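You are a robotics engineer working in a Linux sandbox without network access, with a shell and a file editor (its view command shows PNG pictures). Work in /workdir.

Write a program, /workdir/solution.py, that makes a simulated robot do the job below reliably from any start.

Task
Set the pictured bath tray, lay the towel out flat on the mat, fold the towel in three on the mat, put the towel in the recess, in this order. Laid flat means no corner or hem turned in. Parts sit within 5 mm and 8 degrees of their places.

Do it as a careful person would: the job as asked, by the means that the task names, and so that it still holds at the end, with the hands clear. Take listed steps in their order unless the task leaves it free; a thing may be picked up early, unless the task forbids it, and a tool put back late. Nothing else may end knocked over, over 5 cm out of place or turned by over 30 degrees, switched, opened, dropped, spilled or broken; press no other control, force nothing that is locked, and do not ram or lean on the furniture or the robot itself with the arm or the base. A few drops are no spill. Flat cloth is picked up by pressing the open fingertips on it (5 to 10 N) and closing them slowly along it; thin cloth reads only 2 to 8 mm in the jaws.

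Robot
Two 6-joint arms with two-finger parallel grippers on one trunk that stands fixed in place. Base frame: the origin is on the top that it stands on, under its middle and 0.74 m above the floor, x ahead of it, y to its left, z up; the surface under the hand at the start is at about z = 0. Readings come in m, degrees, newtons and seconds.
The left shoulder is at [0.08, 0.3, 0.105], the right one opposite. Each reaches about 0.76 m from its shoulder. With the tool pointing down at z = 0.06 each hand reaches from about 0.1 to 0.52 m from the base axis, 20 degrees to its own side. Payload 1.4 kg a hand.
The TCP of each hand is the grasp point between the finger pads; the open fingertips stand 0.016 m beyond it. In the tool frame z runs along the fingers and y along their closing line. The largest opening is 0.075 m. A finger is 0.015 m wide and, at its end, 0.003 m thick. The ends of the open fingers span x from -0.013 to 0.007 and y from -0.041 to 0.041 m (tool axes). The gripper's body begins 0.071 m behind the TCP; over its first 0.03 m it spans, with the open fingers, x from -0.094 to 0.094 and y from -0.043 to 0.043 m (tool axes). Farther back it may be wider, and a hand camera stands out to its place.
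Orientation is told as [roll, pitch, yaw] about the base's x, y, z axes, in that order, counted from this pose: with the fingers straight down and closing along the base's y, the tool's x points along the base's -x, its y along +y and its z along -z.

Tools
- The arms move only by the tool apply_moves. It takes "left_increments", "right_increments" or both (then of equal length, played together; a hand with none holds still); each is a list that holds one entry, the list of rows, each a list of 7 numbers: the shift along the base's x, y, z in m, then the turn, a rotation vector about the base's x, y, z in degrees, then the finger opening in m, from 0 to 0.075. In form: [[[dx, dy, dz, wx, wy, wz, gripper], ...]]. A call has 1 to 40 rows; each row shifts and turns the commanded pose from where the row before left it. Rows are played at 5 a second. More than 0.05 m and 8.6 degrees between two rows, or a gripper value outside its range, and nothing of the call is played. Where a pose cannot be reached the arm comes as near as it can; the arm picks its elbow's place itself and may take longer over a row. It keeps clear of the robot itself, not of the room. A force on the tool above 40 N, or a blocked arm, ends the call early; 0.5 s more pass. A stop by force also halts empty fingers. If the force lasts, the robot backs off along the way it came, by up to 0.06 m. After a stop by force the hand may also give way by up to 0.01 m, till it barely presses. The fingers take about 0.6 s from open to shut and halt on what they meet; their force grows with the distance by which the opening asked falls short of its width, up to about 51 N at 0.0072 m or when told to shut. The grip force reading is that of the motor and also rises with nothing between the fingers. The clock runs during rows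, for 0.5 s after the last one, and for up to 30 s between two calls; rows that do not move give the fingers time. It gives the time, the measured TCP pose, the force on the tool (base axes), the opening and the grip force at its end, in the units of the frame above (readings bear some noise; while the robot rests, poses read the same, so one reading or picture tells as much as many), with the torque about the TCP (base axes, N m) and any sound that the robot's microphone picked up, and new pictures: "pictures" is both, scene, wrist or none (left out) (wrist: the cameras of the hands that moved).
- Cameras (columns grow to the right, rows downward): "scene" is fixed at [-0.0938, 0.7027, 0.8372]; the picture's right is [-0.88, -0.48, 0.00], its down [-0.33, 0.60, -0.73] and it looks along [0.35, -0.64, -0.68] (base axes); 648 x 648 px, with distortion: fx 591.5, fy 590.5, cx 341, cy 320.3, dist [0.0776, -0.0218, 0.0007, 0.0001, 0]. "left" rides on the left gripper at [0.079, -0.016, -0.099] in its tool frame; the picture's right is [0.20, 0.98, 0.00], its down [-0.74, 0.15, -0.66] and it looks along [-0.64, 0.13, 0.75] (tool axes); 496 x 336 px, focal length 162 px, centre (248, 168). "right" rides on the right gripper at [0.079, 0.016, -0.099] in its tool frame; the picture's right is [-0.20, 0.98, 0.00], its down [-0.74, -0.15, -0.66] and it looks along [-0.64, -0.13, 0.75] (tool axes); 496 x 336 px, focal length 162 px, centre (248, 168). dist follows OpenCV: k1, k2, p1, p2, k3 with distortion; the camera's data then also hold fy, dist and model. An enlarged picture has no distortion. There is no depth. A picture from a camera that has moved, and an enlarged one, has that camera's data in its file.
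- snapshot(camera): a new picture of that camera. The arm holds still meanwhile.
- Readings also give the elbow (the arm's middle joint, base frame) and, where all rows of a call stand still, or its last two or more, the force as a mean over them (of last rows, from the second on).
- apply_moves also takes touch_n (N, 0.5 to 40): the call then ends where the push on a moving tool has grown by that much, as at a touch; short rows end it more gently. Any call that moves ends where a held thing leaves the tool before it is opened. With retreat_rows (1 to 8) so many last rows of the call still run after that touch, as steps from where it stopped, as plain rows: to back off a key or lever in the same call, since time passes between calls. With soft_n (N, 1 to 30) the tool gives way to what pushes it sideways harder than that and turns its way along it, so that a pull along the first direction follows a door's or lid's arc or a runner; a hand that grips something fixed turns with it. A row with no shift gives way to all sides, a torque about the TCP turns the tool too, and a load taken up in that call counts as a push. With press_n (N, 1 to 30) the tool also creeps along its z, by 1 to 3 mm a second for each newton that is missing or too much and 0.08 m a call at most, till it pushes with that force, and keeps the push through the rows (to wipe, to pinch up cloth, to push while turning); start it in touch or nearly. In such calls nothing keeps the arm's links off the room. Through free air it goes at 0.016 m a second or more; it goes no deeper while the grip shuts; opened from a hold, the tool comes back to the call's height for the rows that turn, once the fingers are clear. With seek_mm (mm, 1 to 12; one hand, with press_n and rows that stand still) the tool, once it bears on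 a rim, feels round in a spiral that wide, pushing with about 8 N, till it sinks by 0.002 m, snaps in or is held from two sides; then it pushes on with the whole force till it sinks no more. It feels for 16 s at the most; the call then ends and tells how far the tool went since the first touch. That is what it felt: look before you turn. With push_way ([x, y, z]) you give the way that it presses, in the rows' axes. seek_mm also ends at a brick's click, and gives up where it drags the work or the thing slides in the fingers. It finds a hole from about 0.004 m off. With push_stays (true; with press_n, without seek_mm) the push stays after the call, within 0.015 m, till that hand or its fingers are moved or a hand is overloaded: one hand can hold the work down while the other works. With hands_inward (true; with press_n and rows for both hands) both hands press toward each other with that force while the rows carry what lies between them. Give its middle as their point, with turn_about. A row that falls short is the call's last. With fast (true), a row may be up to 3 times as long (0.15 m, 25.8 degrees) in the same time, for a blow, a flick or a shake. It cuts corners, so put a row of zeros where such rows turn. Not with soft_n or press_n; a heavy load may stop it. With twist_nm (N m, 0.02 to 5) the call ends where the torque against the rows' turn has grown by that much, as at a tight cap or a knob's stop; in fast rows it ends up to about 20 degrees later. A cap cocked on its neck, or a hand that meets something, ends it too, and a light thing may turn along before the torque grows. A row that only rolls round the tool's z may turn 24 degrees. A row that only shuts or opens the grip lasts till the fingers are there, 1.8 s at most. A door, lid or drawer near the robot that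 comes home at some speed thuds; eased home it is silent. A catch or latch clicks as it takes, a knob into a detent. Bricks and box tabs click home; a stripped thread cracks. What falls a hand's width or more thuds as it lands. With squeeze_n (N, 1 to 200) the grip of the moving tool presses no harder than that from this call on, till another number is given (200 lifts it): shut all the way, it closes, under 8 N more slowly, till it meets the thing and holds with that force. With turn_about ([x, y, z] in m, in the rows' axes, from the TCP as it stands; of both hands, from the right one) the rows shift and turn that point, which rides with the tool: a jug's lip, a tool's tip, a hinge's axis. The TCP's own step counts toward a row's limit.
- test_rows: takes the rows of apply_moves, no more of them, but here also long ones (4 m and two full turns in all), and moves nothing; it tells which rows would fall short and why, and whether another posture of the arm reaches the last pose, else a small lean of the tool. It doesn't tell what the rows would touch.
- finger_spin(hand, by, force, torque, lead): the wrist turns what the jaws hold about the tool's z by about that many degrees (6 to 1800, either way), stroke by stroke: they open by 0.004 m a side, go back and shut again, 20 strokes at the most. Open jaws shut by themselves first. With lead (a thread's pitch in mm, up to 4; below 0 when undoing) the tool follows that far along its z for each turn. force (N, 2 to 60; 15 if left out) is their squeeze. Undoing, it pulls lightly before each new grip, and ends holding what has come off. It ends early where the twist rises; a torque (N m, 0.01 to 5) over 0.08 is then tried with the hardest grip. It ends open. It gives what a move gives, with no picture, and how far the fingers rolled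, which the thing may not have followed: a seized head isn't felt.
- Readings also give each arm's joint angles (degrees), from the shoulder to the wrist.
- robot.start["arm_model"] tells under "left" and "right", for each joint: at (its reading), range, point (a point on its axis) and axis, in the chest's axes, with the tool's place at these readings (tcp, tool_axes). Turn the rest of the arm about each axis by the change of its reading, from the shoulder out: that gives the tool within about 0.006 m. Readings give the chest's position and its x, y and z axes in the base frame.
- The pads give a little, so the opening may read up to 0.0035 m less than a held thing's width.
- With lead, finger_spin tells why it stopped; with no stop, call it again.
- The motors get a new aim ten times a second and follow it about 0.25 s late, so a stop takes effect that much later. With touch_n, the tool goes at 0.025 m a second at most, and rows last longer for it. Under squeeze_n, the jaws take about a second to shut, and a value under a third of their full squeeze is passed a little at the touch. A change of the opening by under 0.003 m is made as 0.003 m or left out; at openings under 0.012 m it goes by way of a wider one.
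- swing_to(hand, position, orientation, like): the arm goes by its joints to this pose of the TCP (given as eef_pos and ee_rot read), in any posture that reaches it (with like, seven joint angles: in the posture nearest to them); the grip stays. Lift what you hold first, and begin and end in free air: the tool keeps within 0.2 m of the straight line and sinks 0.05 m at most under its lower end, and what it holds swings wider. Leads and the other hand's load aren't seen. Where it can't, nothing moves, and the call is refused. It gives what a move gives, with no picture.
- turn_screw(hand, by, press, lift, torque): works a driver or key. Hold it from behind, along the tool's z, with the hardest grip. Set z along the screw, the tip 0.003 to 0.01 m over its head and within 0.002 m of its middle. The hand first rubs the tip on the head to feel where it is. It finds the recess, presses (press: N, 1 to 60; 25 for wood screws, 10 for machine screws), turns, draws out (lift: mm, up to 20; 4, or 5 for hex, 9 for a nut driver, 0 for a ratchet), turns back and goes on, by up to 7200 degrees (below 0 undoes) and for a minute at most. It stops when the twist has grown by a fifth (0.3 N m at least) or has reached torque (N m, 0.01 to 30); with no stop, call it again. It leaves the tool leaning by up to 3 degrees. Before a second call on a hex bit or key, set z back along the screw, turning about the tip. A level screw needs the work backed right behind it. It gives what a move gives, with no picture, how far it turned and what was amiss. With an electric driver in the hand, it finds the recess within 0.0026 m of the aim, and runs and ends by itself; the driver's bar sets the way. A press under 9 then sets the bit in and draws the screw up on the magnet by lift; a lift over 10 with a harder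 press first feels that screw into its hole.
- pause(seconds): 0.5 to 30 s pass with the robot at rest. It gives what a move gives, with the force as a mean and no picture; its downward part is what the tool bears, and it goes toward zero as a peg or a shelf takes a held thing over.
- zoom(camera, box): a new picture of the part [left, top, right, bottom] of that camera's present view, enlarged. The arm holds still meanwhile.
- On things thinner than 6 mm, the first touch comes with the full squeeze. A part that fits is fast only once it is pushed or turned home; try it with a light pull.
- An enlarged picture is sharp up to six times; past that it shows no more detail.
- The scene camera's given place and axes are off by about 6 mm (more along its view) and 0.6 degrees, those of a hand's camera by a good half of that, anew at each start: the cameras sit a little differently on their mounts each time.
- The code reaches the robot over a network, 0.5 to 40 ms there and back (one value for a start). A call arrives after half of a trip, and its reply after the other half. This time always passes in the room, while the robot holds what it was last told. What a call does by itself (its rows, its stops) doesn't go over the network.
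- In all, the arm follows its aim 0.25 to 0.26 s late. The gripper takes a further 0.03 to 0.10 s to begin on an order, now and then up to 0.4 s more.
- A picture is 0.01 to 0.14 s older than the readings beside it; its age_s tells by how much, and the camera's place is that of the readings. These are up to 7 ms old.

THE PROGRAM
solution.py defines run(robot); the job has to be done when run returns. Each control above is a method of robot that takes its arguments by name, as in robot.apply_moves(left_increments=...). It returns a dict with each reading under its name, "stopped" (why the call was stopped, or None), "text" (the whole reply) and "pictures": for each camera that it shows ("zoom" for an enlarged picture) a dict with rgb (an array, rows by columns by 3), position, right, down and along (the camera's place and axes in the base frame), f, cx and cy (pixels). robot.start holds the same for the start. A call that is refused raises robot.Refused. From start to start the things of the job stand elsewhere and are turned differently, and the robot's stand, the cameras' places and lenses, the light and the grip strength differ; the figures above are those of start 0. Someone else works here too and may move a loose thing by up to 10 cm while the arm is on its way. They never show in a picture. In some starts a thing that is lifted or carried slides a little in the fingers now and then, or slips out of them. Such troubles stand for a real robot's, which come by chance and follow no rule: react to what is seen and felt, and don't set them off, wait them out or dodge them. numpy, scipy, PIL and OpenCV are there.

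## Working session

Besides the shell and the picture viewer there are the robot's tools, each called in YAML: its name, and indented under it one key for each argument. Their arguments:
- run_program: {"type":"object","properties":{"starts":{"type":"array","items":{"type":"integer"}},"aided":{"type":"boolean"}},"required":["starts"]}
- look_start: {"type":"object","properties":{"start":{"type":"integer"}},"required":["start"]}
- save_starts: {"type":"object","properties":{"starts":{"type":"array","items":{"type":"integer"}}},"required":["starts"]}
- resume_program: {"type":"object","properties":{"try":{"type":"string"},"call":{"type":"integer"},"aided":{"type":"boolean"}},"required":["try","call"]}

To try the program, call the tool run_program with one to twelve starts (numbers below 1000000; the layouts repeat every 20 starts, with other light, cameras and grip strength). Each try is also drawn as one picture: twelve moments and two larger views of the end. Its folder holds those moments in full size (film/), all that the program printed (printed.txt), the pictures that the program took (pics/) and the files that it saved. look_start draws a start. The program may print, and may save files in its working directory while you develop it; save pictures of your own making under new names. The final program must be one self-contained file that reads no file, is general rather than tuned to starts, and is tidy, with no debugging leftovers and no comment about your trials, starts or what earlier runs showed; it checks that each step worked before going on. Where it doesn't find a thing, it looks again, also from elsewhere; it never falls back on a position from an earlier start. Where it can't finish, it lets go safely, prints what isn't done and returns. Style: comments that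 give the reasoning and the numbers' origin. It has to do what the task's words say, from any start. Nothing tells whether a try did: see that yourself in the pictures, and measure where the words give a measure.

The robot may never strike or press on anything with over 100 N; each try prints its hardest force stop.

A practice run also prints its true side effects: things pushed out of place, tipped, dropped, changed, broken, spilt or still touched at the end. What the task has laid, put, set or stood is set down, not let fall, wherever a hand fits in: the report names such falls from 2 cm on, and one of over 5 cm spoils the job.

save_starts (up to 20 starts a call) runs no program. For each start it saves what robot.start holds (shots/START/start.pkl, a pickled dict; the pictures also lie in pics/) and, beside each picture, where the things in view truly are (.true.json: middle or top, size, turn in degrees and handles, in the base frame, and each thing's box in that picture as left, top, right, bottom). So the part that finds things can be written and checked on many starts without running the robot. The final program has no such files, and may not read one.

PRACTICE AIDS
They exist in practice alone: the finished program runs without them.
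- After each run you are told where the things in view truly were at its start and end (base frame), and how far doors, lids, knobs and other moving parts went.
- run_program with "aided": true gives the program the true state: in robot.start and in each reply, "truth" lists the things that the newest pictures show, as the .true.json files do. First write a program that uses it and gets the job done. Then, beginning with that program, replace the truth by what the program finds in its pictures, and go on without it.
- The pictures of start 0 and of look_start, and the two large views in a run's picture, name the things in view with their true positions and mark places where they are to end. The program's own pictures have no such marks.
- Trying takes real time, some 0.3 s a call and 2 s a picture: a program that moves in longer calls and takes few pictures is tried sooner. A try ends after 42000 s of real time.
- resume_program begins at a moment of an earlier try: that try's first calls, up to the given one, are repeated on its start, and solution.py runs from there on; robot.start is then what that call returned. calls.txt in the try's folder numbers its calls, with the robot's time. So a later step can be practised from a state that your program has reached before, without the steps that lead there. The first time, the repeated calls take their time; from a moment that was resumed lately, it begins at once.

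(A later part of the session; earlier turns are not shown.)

```bash
cd /workdir; ls; ls dev | head -150; wc -l src/*.py; cat dev/rec.py; cat dev/e7.py; cat dev/e8.py
```

```text
dev
pics
runs
shots
solution.py
src
start0
v
a1.py
a2.py
a3.py
build.py
c0.txt
cache.py
cache2.py
cache3.py
cache4.py
core0.py
core1.py
dry.py
e1.py
e2.py
e3.py
e4.py
e5.py
e6.py
e7.py
e8.py
e9.py
e_tray_old.py
ed1.py
ed2.py
f_towel_011.txt
fake.py
fakecloth.py
fakeitems.py
grip.pkl
guard.pkl
guards.pkl
kin0.py
lag.pkl
lib.py
model.py
mont.py
o0
o1
outl011.pkl
p1.py
postures.pkl
reach.py
rec.py
sc.py
sc2.py
sc3.py
src_012
src_013
stock.pkl
t1.py
t10.py
t11.py
t12.py
t13.py
t14.py
t15.py
t16.py
t17.py
t18.py
t19.py
t2.py
t20.py
t21.py
t22.py
t23.py
t24.py
t25.py
t26.py
t27.py
t28.py
t29.py
t3.py
t30.py
t31.py
t32.py
t33.py
t34.py
t35.py
t36.py
t37.py
t38.py
t39.py
t4.py
t40.py
t41.py
t42.py
t43.py
t44.py
t45.py
t46.py
t47.py
t48.py
t49.py
t5.py
t50.py
t51.py
t52.py
t53.py
t54.py
t55.py
t56.py
t57.py
t58.py
t59.py
t6.py
t60.py
t61.py
t62.py
t63.py
t64.py
t65.py
t66.py
t67.py
t68.py
t69.py
t7.py
t8.py
t9.py
tcal.py
tq.pkl
trace0.py
trk.pkl
trk0.py
trk1.py
vis0.py
   348 src/a_geometry.py
   520 src/b_vision.py
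   448 src/c_motion.py
   292 src/d_things.py
   422 src/e_tray.py
   748 src/f_towel.py
    54 src/g_main.py
  2832 total
# ---------------- dev harness
import pickle,time,traceback
np.set_printoptions(precision=3,suppress=True,linewidth=170)
LOG=[];TRUTH={};NOTES=[];T0=time.time();CLOCK=[0.0]
class Rec:
    def __init__(s,r):
        s.r=r;s.start=r.start;s.Refused=r.Refused;s.n=0
        s.keep('start',{},r.start)
    def keep(s,name,kw,rep):
        for t in rep.get('truth') or []: TRUTH[t['name']]=dict(t,seen=len(LOG))
        CLOCK[0]=rep.get('time_s',CLOCK[0])
        d={k:v for k,v in rep.items() if k!='pictures'}
        d['pictures']={c:dict(p,rgb=cv2.imencode('.jpg',np.asarray(p['rgb'])[...,::-1],[cv2.IMWRITE_JPEG_QUALITY,96,cv2.IMWRITE_JPEG_SAMPLING_FACTOR,cv2.IMWRITE_JPEG_SAMPLING_FACTOR_444])[1].tobytes()) for c,p in (rep.get('pictures') or {}).items()}
        LOG.append((name,kw,d,time.time()-T0))
    def __getattr__(s,name):
        def call(**kw):
            if CLOCK[0]>CAP[0]: raise TimeUp()
            rep=getattr(s.r,name)(**kw);s.keep(name,kw,rep);return rep
        return call
def note(*a):
    line=f'[{len(LOG)-1} {CLOCK[0]:.0f}s] '+' '.join(str(x) for x in a);NOTES.append(line)
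def save_log(extra=None):
    pickle.dump(dict(log=LOG,extra=extra),open('log.pkl','wb'));open('notes.txt','w').write('\n'.join(NOTES)+'\n')
def layout(robot):
    p=np.r_[robot.start['left_eef_pos'],robot.start['right_eef_pos'],robot.start['pictures']['scene']['position']]
    return int(np.argmin(np.abs(np.array(KEYS)-p).sum(axis=1)))
NAMES={'mouthwash':'mouthwash bottle','lotion':'lotion bottle','bath oil':'bath oil bottle','tub':'cotton bud tub','lid':'tub lid','dish':'soap dish','soap':'soap bar'}
def to_survey(rig):
    rec=TRUTH['recess'];return rig.survey.tray@inverse(flat_pose(rec['top'][0],rec['top'][1],(rec['yaw']+90)*DEG)@pose([0,-RECESS_Y,0]))
def err(rig,thing,frame):
    t=TRUTH.get(NAMES[thing.name])
    if not t or 'recess' not in TRUTH: return '?'
    e=(apply(frame,thing.height/2*UP)-apply(to_survey(rig),t['centre']))*1000
    return f"err({e[0]:.0f},{e[1]:.0f},{e[2]:.0f}) tilt {math.acos(min(1,frame[2,2]))/DEG:.0f}/{t['tilt']}"+('' if thing.round else f" yaw {wrap(heading(frame[:3,0])-heading(to_survey(rig)[:3,0])-t['yaw']*DEG,math.pi)/DEG:.0f}")+(f" old{len(LOG)-1-t['seen']}" if len(LOG)-1-t['seen']>2 else '')
FOLD=dict(off=.008,less=.07,z=.022,top=.05,bias=.003,tolerances=(.012,.014,.018))
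CAP=[1100]
class TimeUp(BaseException): pass
_print=print
def print(*a):
    if not str(a[0]).startswith(('Trying','Trouble')): _print(*a)
CARRY=dict(inset=.012,opening=.045,slope=12,z=.012)
def towel_truth(rig):
    t=TRUTH.get('towel')
    if not t or 'recess' not in TRUTH: return ''
    return f"| open {t['lies_open']} top {t['top_z']} "+' '.join('(%.0f,%.0f,%.0f)'%tuple(c*1000) for c in apply(to_survey(rig),t['own_corners']))
def state(rig,t):
    r=LOG[-1][2]
    note(t,*[f"{a.name[0]}: tip{(tips_of(a.hand())*1000).round()} F{r.get(a.name+'_ft_force')} w{a.width}" for a in rig.arms if a.grip<.07 and a.grip!=AJAR])
def peek(rig,tag):
    p=rig.robot.start['pictures']['scene'];v=View(p,camera_pose(p));c=sum(tips_of(a.hand()) for a in rig.arms)/2;c[2]/=2
    u=v.project(c);h=min(324,max(54,.24*p['f']/v.depth(c)));u=np.clip(u,h,648-h)
    rig.robot.zoom(camera='scene',box=[int(u[0]-h),int(u[1]-h),int(u[0]+h),int(u[1]+h)]);note('PEEK',tag)
    if tag in('folded','opened','lifted'):
        a=rig.right;rig.look_closer(a,View(rig.robot.start['pictures'][a.name],a.camera()),tips_of(a.hand())+.06*BALL)
def run(robot):
    lay=layout(robot);robot=Rec(robot);note(lay)
    try:
        rig=Rig(robot);find_workplace(rig)
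        calibrate_over(rig, rig.right, rig.survey.tray, (-0.14, 0.15), (-0.09, 0.1))
        calibrate_over(rig, rig.left, rig.survey.mat, (-0.18, 0.19), (-0.25, 0))
        TowelHandler(rig).work();print('done')
    except TimeUp: print('time up')
    except Exception: note(traceback.format_exc());print(traceback.format_exc()[-100:])
    print(round(CLOCK[0]))
    save_log()
job=run
def run(robot):
    lay=layout(robot);robot=Rec(robot);note(lay)
    try: job(robot)
    except TimeUp: print('time up')
    except Exception: note(traceback.format_exc());print(traceback.format_exc()[-200:])
    print(round(CLOCK[0]))
    save_log()
```

```bash
cd /workdir; cat src/f_towel.py | head -420
```

```text
# ---------------------------------------------------------------- seeing the towel

TOWEL = 0.295  # its side, as measured on the mat
CLOTH = 0.004  # its thickness
FOLDED = TOWEL / 3 + 2 * CLOTH  # its width when folded in three

# A corner of the outline: its place, its number along the outline, its angle, the ways of
# the two edges that leave it, and how likely it is a corner of the towel itself.
Corner = collections.namedtuple("Corner", "place index angle edges trust")


class Outline:
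    """The towel's outline at height z, from pictures taken from above."""

    CELL, STEP = 0.001, 0.002  # the sizes of the map's cells and of the steps along the outline

    def __init__(self, looks, mat, z):
        """`looks` are pairs of a whole picture and an enlargement of it."""
        self.z, grid = z, table_grid((0.0, 0.8), (-0.4, 0.85), self.CELL) + z * UP
        on_strip = apply(inverse(mat), grid)[..., 0] < -MAT_HALF - 0.005
        blue = np.full(grid.shape[:2], np.nan)
        for views in looks:
            seen = np.full(grid.shape[:2], np.nan)
            for view in views:
                pixels = view.project(grid)
                shown = view.shows(pixels)
                towel, light = (view.sample(pixels, view.looks(look)) for look in (like_towel, lightness))
                # The strip that the robot stands on is as blue as the towel, but darker by a third or more.
                sure = light[shown & ~on_strip & (towel > 0.5)]
                towel *= ~on_strip | (light > (np.median(sure) if len(sure) else 0.0) - 0.22)
                seen = np.where(shown, towel, seen)
            blue = np.fmin(blue, seen)  # what stands up spreads in each picture, but to different sides
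        mask = cv2.morphologyEx((blue > 0.5).astype(np.uint8), cv2.MORPH_OPEN, np.ones((3, 3)))
        mask = cv2.morphologyEx(mask, cv2.MORPH_CLOSE, np.ones((5, 5)))
        patches = cv2.connectedComponents(mask)[1]
        largest = np.bincount(patches[~on_strip & (mask > 0)], minlength=1).argmax()
        contours, _ = cv2.findContours(mask * (patches == largest), cv2.RETR_EXTERNAL, cv2.CHAIN_APPROX_NONE)
        contour = max(contours, key=cv2.contourArea, default=np.zeros((1, 1, 2), np.int32))
        self.area = cv2.contourArea(contour) * self.CELL ** 2
        self.found = self.area > 0.003
        if self.found:
            columns, rows = contour[:, 0].T
            unseen = cv2.dilate(np.isnan(blue).astype(np.uint8), np.ones((7, 7)))
            self.cut = grid[rows, columns][unseen[rows, columns] > 0] * [1, 1, 0]  # where only the sight of it ends
            self.whole = len(self.cut) < 10
            points = ndimage.gaussian_filter1d(grid[rows, columns] * [1, 1, 0], 1.5, axis=0, mode="wrap")
            anticlockwise = np.cross(points, np.roll(points, -1, axis=0))[:, 2].sum() > 0
            self.points = along_outline(points if anticlockwise else points[::-1], self.STEP)[0]
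            moments = cv2.moments(contour)
            self.middle = grid[round(moments["m01"] / moments["m00"]), round(moments["m10"] / moments["m00"])] * [1, 1, 0]
            self.fit_box(heading(mat[:3, 0]))

    def fit_box(self, yaw):
        """The smallest rectangle round it, with its x axis nearest to this heading."""
        turn = wrap(cv2.minAreaRect((1000 * self.points[:, :2]).astype(np.float32))[2] * DEG - yaw, 90 * DEG)
        local = self.points @ rot((yaw + turn) * UP)
        low, high = local.min(axis=0), local.max(axis=0)
        self.box = flat_pose(0, 0, yaw + turn) @ pose((low + high) / 2)
        self.size = (high - low)[:2]
        self.fill = self.area / self.size.prod()
        self.quad = {signs: self.square_corner(signs) for signs in itertools.product((-1, 1), repeat=2)}
        self.blunt = cdist(list(self.quad.values()), self.points).min(axis=1).max()  # a corner turned in shows here
        self.shortest = min(norm(self.quad[x, y] - self.quad[-y, x]) for x, y in self.quad)  # and a wrinkled hem here

    def square_corner(self, signs):
        """Where the two edges meet that run toward a corner of the box, each fitted from 1.5 to 6 cm off."""
        local = apply(inverse(self.box), self.points)[:, :2] * signs
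        tip = local[local.sum(axis=1).argmax()]
        lines = []
        for axis in (0, 1):
            back, aside = (tip - local)[:, 1 - axis], abs(tip - local)[:, axis]
            edge = local[(back > 0.015) & (back < 0.06) & (aside < 0.012 + 0.5 * back)]
            lines.append(np.polyfit(edge[:, 1 - axis], edge[:, axis], 1) if len(edge) > 5 else (0, tip[axis]))
        (a, b), (c, d) = lines
        return apply(self.box, [*(np.linalg.solve([[1, -a], [-c, 1]], [b, d]) * signs), 0])

    def stretch(self, first, count):
        """So many steps of the outline from a point on; backward if negative."""
        return self.points[(first + np.sign(count) * np.arange(abs(count) + 1)) % len(self.points)]

    def corners(self):
        """Where the outline turns outward by more than 50 degrees within 2 cm."""
        back, ahead = (np.roll(self.points, k, axis=0) - self.points for k in (10, -10))
        angles = (np.arctan2(back[:, 1], back[:, 0]) - np.arctan2(ahead[:, 1], ahead[:, 0])) % (2 * math.pi)
        corners = []
        for k in np.flatnonzero((angles == ndimage.minimum_filter1d(angles, 21, mode="wrap")) & (angles < 130 * DEG)):
            sides = [self.stretch(k, count) for count in (25, -25)]
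            edges = [unit(side[17] - side[3]) for side in sides]
            angle = math.acos(edges[0] @ edges[1])
            # A real corner is square with straight hems where it lies flat, and pointed where it curls.
            square = math.exp(-((angle / DEG - 87) / 16) ** 2 - (max(map(bow, sides)) / 0.005) ** 2)
            trust = max(square, np.interp(angle / DEG, (60, 95, 125), (0.65, 0.45, 0.15)))
            seen = cdist([self.points[k]], self.cut).min(initial=1) > 0.006
            corners.append(Corner(self.points[k], k, angle, edges, trust if seen else 0.1))
        return corners

    def hem(self, one, other):
        """The shorter stretch of outline between two corners."""
        return self.stretch(one.index, round(wrap(other.index - one.index, len(self.points))))

    def hem_corner(self, signs):
        """A corner of a towel that lies about square."""
        place = self.quad[signs]
        edges = [unit(self.quad[other] - place) for other in ((-signs[0], signs[1]), (signs[0], -signs[1]))]
        return Corner(place, None, 90 * DEG, edges, 1.0)

    def agrees(self, view):
        """Whether a picture shows the towel's edge about where the outline has it; deep shade hides much of it."""
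        inward = np.cross(UP, np.gradient(self.points, axis=0)) / self.STEP
        inner, outer = (view.project(self.points + side * 0.01 * inward + self.z * UP) for side in (1, -1))
        shown = view.shows(inner) & view.shows(outer) & (view.depth(self.points) > 0.05)
        inside, outside = (view.sample(pixels, view.looks(like_towel))[shown] > 0.5 for pixels in (inner, outer))
        return shown.sum() < 60 or np.mean(inside & ~outside) > 0.25


def bow(points):
    """How far a line of points strays from the straight line between its ends."""
    return abs(np.cross(unit(points[-1] - points[0]), points - points[0])[:, 2]).max()


# ---------------------------------------------------------------- pinching the towel

RIDGE = 0.006  # what a pinched ridge of cloth reads
DOWN = [0, 0, -1]
# Out of the cameras' way, with the hands above all that stands on the table (degrees).
REST = {"left": (-35, -15, 90, 80, 90, 0), "right": (0, -15, 90, 80, 90, 0)}

# A way to pinch: its cost, the spot between the fingertips, the heading of the closing line,
# the opening, and how steeply the closing line rises along its heading.
Pinch = collections.namedtuple("Pinch", "cost spot closing opening slope", defaults=[0.0])


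def corner_pinches(corner, toward, opening):
    """Ways to pinch a corner, the hem toward this place being the one that is to be held.

    Flat cloth buckles best when the fingers close along a hem; a curled point is gripped across."""
    hem, side = sorted(corner.edges, key=lambda edge: -edge @ (toward - corner.place))
    if corner.angle < 68 * DEG:
        middle = unit(hem + side)
        spot = corner.place + np.clip(0.012 / math.tan(corner.angle / 2), 0.022, 0.036) * opening / PINCH * middle
        return [Pinch(0.0, spot, heading(middle) + 90 * DEG, opening), Pinch(0.9, spot, heading(middle), opening)]
    return [Pinch(cost, corner.place + (opening / 2 + 0.005) * along + 0.015 * other, heading(along), opening)
            for cost, along, other in ((0.0, hem, side), (0.5, side, hem))]


def yaw_of(tool):
    """The yaw of a tool whose closing line is about level."""
    return heading(tool[:3, 1]) - 90 * DEG


def upright(tool, z, shift=0.0):
    """The tool with its fingers straight down, and their tips shifted and at this height."""
    return tips_at((tips_of(tool) + shift) * [1, 1, 0] + z * UP, tool_axes(yaw_of(tool)))


class ClothHands:
    """Both hands' ways of looking at cloth, pinching it, carrying it and letting it go.

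    A plan is {arm: (pose, pinch)}. A stage is {arm: pose}, and stages are passed in their order."""

    def __init__(self, rig):
        self.rig, self.mat = rig, rig.survey.mat
        self.arms = self.left, self.right = rig.arms
        self.sides = {self.left: 1, self.right: -1}
        self.expected = apply(self.mat, [0, 2 * MAT_HALF, 0])  # where to look first: beside the mat
        self.misses, self.doubted = 0, False
        self.last, self.failed = [], []  # the poses of the last pinch, and of those that led to trouble

    @property
    def opening(self):
        """After a miss, every other pinch gathers more cloth."""
        return PINCH if self.misses % 2 == 0 else 0.048

    def rest(self, arm):
        return np.radians(REST[arm.name])

    def floor(self, place):
        """The height of what the cloth lies on at a place."""
        local = apply(inverse(self.rig.survey.tray), place)[:2]
        if (abs(local - [0, RECESS_Y]) < RECESS_HALF - 0.012).all():
            return RECESS_FLOOR
        return TRAY_TOP if (abs(local) < TRAY_HALF + 0.012).all() else 0.0

    def look(self, z=CLOTH):
        """The towel's outline. It looks again from other sides while a part is hidden, and elsewhere if it sees none."""
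        rig, arm = self.rig, self.left
        places = [apply(self.mat, place) for place in ([0, 0, 0], [0, 0.45, 0], [0, -0.25, 0], [-0.15, 0.2, 0], [0.1, 0.6, 0])]
        covers = [apply(rig.survey.tray, CARD), *(thing.corners() for thing in rig.room.things.values())]
        looks, rim = [], rectangle((0, 0), (0.17, 0.17), 0.0, 0.085, 0.0)[:, :3]
        for _ in range(10):
            try:
                if abs(self.right.q - self.rest(self.right)).max() > 3 * DEG:
                    rig.travel(self.right, self.rest(self.right))
                view = rig.look_at(arm, self.expected + rim, 0.42, 85 * DEG, [view for view, _ in looks])
            except Trouble as trouble:
                self.recover(trouble)
                continue
            looks.append([each.without(covers) for each in (view, rig.look_closer(arm, view, self.expected + 1.15 * rim))])
            outline = Outline(looks, rig.survey.mat, z)
            if outline.found:
                self.expected = outline.middle
                if outline.whole or len(looks) == 3:
                    note('TOWEL', view.fitted, len(looks), outline.whole, round(outline.area / TOWEL ** 2, 3), 'size', outline.size, 'fill', round(outline.fill, 3), 'blunt', round(outline.blunt, 4), 'short', round(outline.shortest, 3), 'at', outline.box[:2, 3], round(heading(outline.box[:3, 0]) / DEG), towel_truth(rig))
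                    return outline
            elif places:
                self.expected, looks = places.pop(0), []
        raise Trouble("the towel was not found")

    # -- planning

    def pinch_poses(self, arm, pinches):
        """(cost, pose, pinch) for the ways in which an arm can do these pinches, the cheapest first.

        Both fingertips must bear on the table, so the hand leans only about its closing line."""
        options = []
        for pinch, side, off in itertools.product(pinches, (-90, 90), (0, -12, 12, -24, 24)):
            for tilt in sorted(range(-44, 45, 4), key=abs):
                axes = tool_axes(pinch.closing + (side + off) * DEG, tilt * DEG)
                axes = rot(pinch.slope * level(pinch.closing - 90 * DEG)) @ axes
                tool = pose(pinch.spot + self.floor(pinch.spot) * UP - axes @ bearing_edge(tilt * DEG), axes)
                low, high = (arm.solve(shifted(tool, z * UP), 5 * DEG) for z in (-0.01, 0.03))
                if low is not None and high is not None and min(arm.own_gap(q, pinch.opening) for q in (low, high)) > 0.003:
                    if self.rig.gap(arm, high, pinch.opening, beside=self.rest(self.rig.other(arm))) > 0.003:
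                        repeats = sum(norm((tool - old)[:3] * [1, 1, 1, 10]) < 0.4 for old in self.failed)
                        cost = pinch.cost + abs(off) / 30 + (tilt / 35) ** 2 + strain(arm, low) / 2 + repeats
                        options.append((cost, tool, pinch))
                    break
        return sorted(options, key=lambda option: option[0])

    def clear(self, stages):
        """Whether the arms reach all these stages, and keep clear of the room and of each other there."""
        for stage in stages:
            postures = {arm: leaning(arm, tool, strict=True) for arm, tool in stage.items()}
            if any(q is None for q in postures.values()):
                return False
            for arm, q in postures.items():
                other = self.rig.other(arm)
                near = ("table", "tray") if self.floor(tips_of(stage[arm])) else ("table",)
                if self.rig.gap(arm, q, PINCH, beside=postures.get(other, self.rest(other)), near=near) < 0:
                    return False
        return True

    def plan(self, pinches, judge):
        """The cheapest way for the hands to do one of their pinches {arm: pinches} and go on from there.

        judge(tools) gives the cost of going on, and its stages. Returns cost and plan, or infinity and None."""
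        ranked = []
        for options in itertools.product(*(self.pinch_poses(arm, pinches[arm])[:12] for arm in pinches)):
            tools = {arm: option[1] for arm, option in zip(pinches, options)}
            cost, later = judge(tools)
            hovers = {arm: shifted(tool, 0.1 * UP) for arm, tool in tools.items()}
            ranked.append((cost + sum(option[0] for option in options), options, [tools, hovers, *later[::-1]]))
        for cost, options, stages in sorted(ranked, key=lambda entry: entry[0])[:40]:
            if self.clear(stages):
                return cost, {arm: option[1:] for arm, option in zip(pinches, options)}
        return math.inf, None

    # -- doing

    @staticmethod
    def giving_way(tools, gathered):
        """How far each of two hands has to shift as it closes, so that its inner finger stays put."""
        middle = np.mean([tips_of(tool) for tool in tools.values()], axis=0)
        return {arm: gathered[arm] / 2 * (unit(middle - tips_of(tool)) @ tool[:3, 1]) * tool[:3, 1]
                for arm, tool in tools.items()}

    def stroke(self, shifts, widths, **options):
        """Work the fingers through these openings {arm: five of them} while the hands shift."""
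        paths = {arm: [straight(arm, shifted(arm.hand(), shift))(share) for share in np.linspace(0.2, 1, 5)]
                 for arm, shift in shifts.items()}
        self.rig.move({arm: [q for q in path if q is not None] for arm, path in paths.items()}, widths, **options)

    def pinch(self, plan, outline):
        """Pinch up the cloth as planned. Returns the hands' poses."""
        rig, tools = self.rig, {arm: tool for arm, (tool, _) in plan.items()}
        self.last = list(tools.values())
        note('pinch', {a.name: (p.spot[:2], round(yaw_of(T) / DEG), round(math.acos(-T[2, 2]) / DEG), p.cost, p.opening) for a, (T, p) in plan.items()})
        rig.travel_together({arm: leaning(arm, shifted(tools[arm], 0.1 * UP)) if arm in plan else self.rest(arm)
                             for arm in self.arms})
        rig.set_grip({arm: pinch.opening for arm, (_, pinch) in plan.items()})
        # A fresh overview has just confirmed a towel that was doubted, so it is not doubted twice running.
        self.doubted = not any([outline.agrees(rig.look(arm)) for arm in plan]) and not self.doubted
        if self.doubted:
            self.last = []
            raise Trouble("the towel is no longer where it was")
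        rig.sweep({arm: [shifted(tool, 0.03 * UP)] for arm, tool in tools.items()})
        low = {arm: shifted(tool, (outline.z + 0.007) * UP) for arm, tool in tools.items()}
        rig.slide(low)
        rig.settle(low, 0.002)
        rig.move({arm: [] for arm in plan}, rest=9, press_n=7, push_way=DOWN)
        state(rig, 'pressed')
        self.stroke(self.giving_way(tools, {arm: pinch.opening - RIDGE for arm, (_, pinch) in plan.items()}),
                    {arm: np.linspace(0.8, 0, 5) * pinch.opening for arm, (_, pinch) in plan.items()},
                    squeeze_n=200, press_n=7, push_way=DOWN)
        state(rig, 'shut')
        self.check_hold(plan)
        held = {arm: tips_at(tips_of(arm.hand()), tool[:3, :3]) for arm, tool in tools.items()}
        self.unload(plan)
        state(rig, 'unloaded')
        return held

    def unload(self, arms):
        """Pressing leaves the command some 2 cm under the table; only a move that ends in free air shows how far."""
        self.rig.sweep({arm: [shifted(arm.hand(), 0.03 * UP)] for arm in arms}, 0.02)

    def check_hold(self, arms):
        if min(arm.width for arm in arms) < 0.0015:
            self.misses += 1
            raise Trouble("the fingers have no hold on the towel")

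    def haul(self, stages, step=0.025):
        """Pass the stages with the cloth in the fingers."""
        self.rig.sweep({arm: [stage[arm] for stage in stages] for arm in stages[0]}, step)
        self.check_hold(stages[0])

    def release(self, plan, stage, smooth=False):
        """Let go at this stage, giving the cloth back the room that the pinch took, and rise.

        To smooth it, the fingers bear on it lightly as they open, which undoes the pinch's ridge."""
        rig, press = self.rig, {"press_n": 4, "push_way": DOWN} if smooth else {}
        rig.settle({arm: arm.hand(leaning(arm, tool)) for arm, tool in stage.items()}, 0.002 if smooth else 0.005)
        if smooth:
            rig.move({arm: [] for arm in plan}, rest=4, **press)
        state(rig, 'down')
        widths = {arm: np.linspace(RIDGE, pinch.opening + 0.005 * smooth, 6)[1:] for arm, (_, pinch) in plan.items()}
        self.stroke(self.giving_way({arm: arm.hand() for arm in plan}, {arm: RIDGE - widths[arm][-1] for arm in plan}),
                    widths, **press)
        state(rig, 'released')
        if smooth:
            self.unload(plan)
        self.rise(plan)

    def rise(self, arms):
        self.rig.sweep({arm: [shifted(arm.hand(), (z - tips_of(arm.hand())[2]) * UP) for z in (0.07, 0.12)] for arm in arms})

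    def recover(self, trouble):
        print(f"Trying again: {trouble}.")
        note('TROUBLE', trouble)
        self.failed, self.last = self.failed[-6:] + self.last, []
        self.let_go()

    def let_go(self):
        """Put down whatever cloth is still held, open the fingers and raise the hands."""
        holding = [arm for arm in self.arms if arm.grip < RIDGE and arm.width > 0.0015]
        for arms in (holding, holding[:1], holding[1:]):  # together if that can be done
            lows = {arm: self.floor(tips_of(arm.hand())) + 0.015 for arm in arms}
            lows = {arm: [upright(arm.hand(), z)] for arm, z in lows.items() if tips_of(arm.hand())[2] > z + 0.012}
            if lows:
                with excused():
                    self.rig.sweep(lows, 0.025)
        for arm in self.arms:
            if tips_of(arm.hand())[2] < 0.11 or arm in holding:
                with excused():
                    self.rig.set_grip({arm: max(arm.grip, PINCH)}, rest=1)
                    self.unload([arm])
                    self.rise([arm])


# ---------------------------------------------------------------- spreading, folding and carrying

class TowelHandler(ClothHands):
    """Spreads the towel, folds it and carries it to the recess, judging each step by its outline."""

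    def __init__(self, rig):
        super().__init__(rig)
        # Some of the room that the mat leaves round the towel is used to bring it where both arms reach
        # best; there is little to spare between the card at the far side and the left arm's foot.
        self.target = self.mat @ pose(np.clip(apply(inverse(self.mat), [0.352, 0.06, 0]), [-0.01, -0.02, 0], [0.004, 0.01, 0]))

    def drag(self, outline, routes):
        """Pull the towel by a corner along the first possible route (places on the mat), so that it unrolls."""
        for route in routes:
            stops = apply(self.mat, [[x, y, 0.04] for x, y in route])
            way, options = unit((stops[-1] - outline.middle) * [1, 1, 0]), []

            def stages(tools, stops=stops):
                (arm, tool), = tools.items()
                keys = [upright(tool, 0.1 if self.floor(tips_of(tool)) else 0.04)]
                for stop in stops:
                    bearing = arm.bearing(stop)
                    keys.append(tips_at(stop, tool_axes(bearing + np.clip(wrap(yaw_of(tool) - bearing), -1.3, 1.3))))
                return [{arm: key} for key in (*keys, upright(keys[-1], 0.008))]

            for corner, arm in itertools.product(outline.corners(), self.arms):
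                lead = unit(corner.place - outline.middle) @ way
                options.append((2.5 * (1 - corner.trust) + 3 * (1 - lead) + (arm is self.right), corner, arm))
            best = (math.inf, None)
            for cost, corner, arm in sorted(options, key=lambda option: option[0]):
                if cost < best[0] and self.sides[arm] * apply(inverse(self.mat), corner.place)[1] > -0.2:
                    extra, plan = self.plan({arm: corner_pinches(corner, outline.middle, self.opening)},
                                            lambda tools: (0, stages(tools)))
                    best = min(best, (cost + extra, plan), key=lambda entry: entry[0])
            if best[1]:
                keys = stages(self.pinch(best[1], outline))
                self.haul(keys[:1])
                self.haul(keys[1:])
                self.release(best[1], keys[-1], smooth=True)
                self.expected = stops[-1] * [1, 1, 0] - 0.17 * way
                return
        raise Trouble("no corner of the towel is in reach")

    def lay_stages(self, tools, side, span, insets, hang=0.1, reach=TOWEL / 2):
        """From the pinch up into the air (three stages), to a place `hang` short of the target's middle,
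        and down to a hem that lies `reach` beyond it on this side (1: far). Insets tell how far
        inside its corner each hand holds.

        The hands are well under way when the free hem touches down, or it would be tucked under. They
        sink on an arc within the cloth's length, and tow it only at the end, which draws it smooth."""
        across = tips_of(tools[self.left]) - tips_of(tools[self.right])
        turn = wrap(heading(self.target[:3, 1]) - heading(across))
        # A short span leaves it open on which side the rest hangs, so it keeps away from the tray.
        middle = (insets[self.right][1] - insets[self.left][1]) / 2 + max((TOWEL - span) / 2 - 0.04, 0)
        start, touch = -side * hang, TOWEL - np.mean([inset[0] for inset in insets.values()])
        keys, twist = {}, 0.0
        for arm in self.arms:
            yaw = np.clip(wrap(yaw_of(tools[arm]) + turn), *sorted(self.sides[arm] * np.radians([-100, 50])))
            twist += abs(wrap(yaw_of(tools[arm]) + turn - yaw))
            end = side * (reach - insets[arm][0])
```

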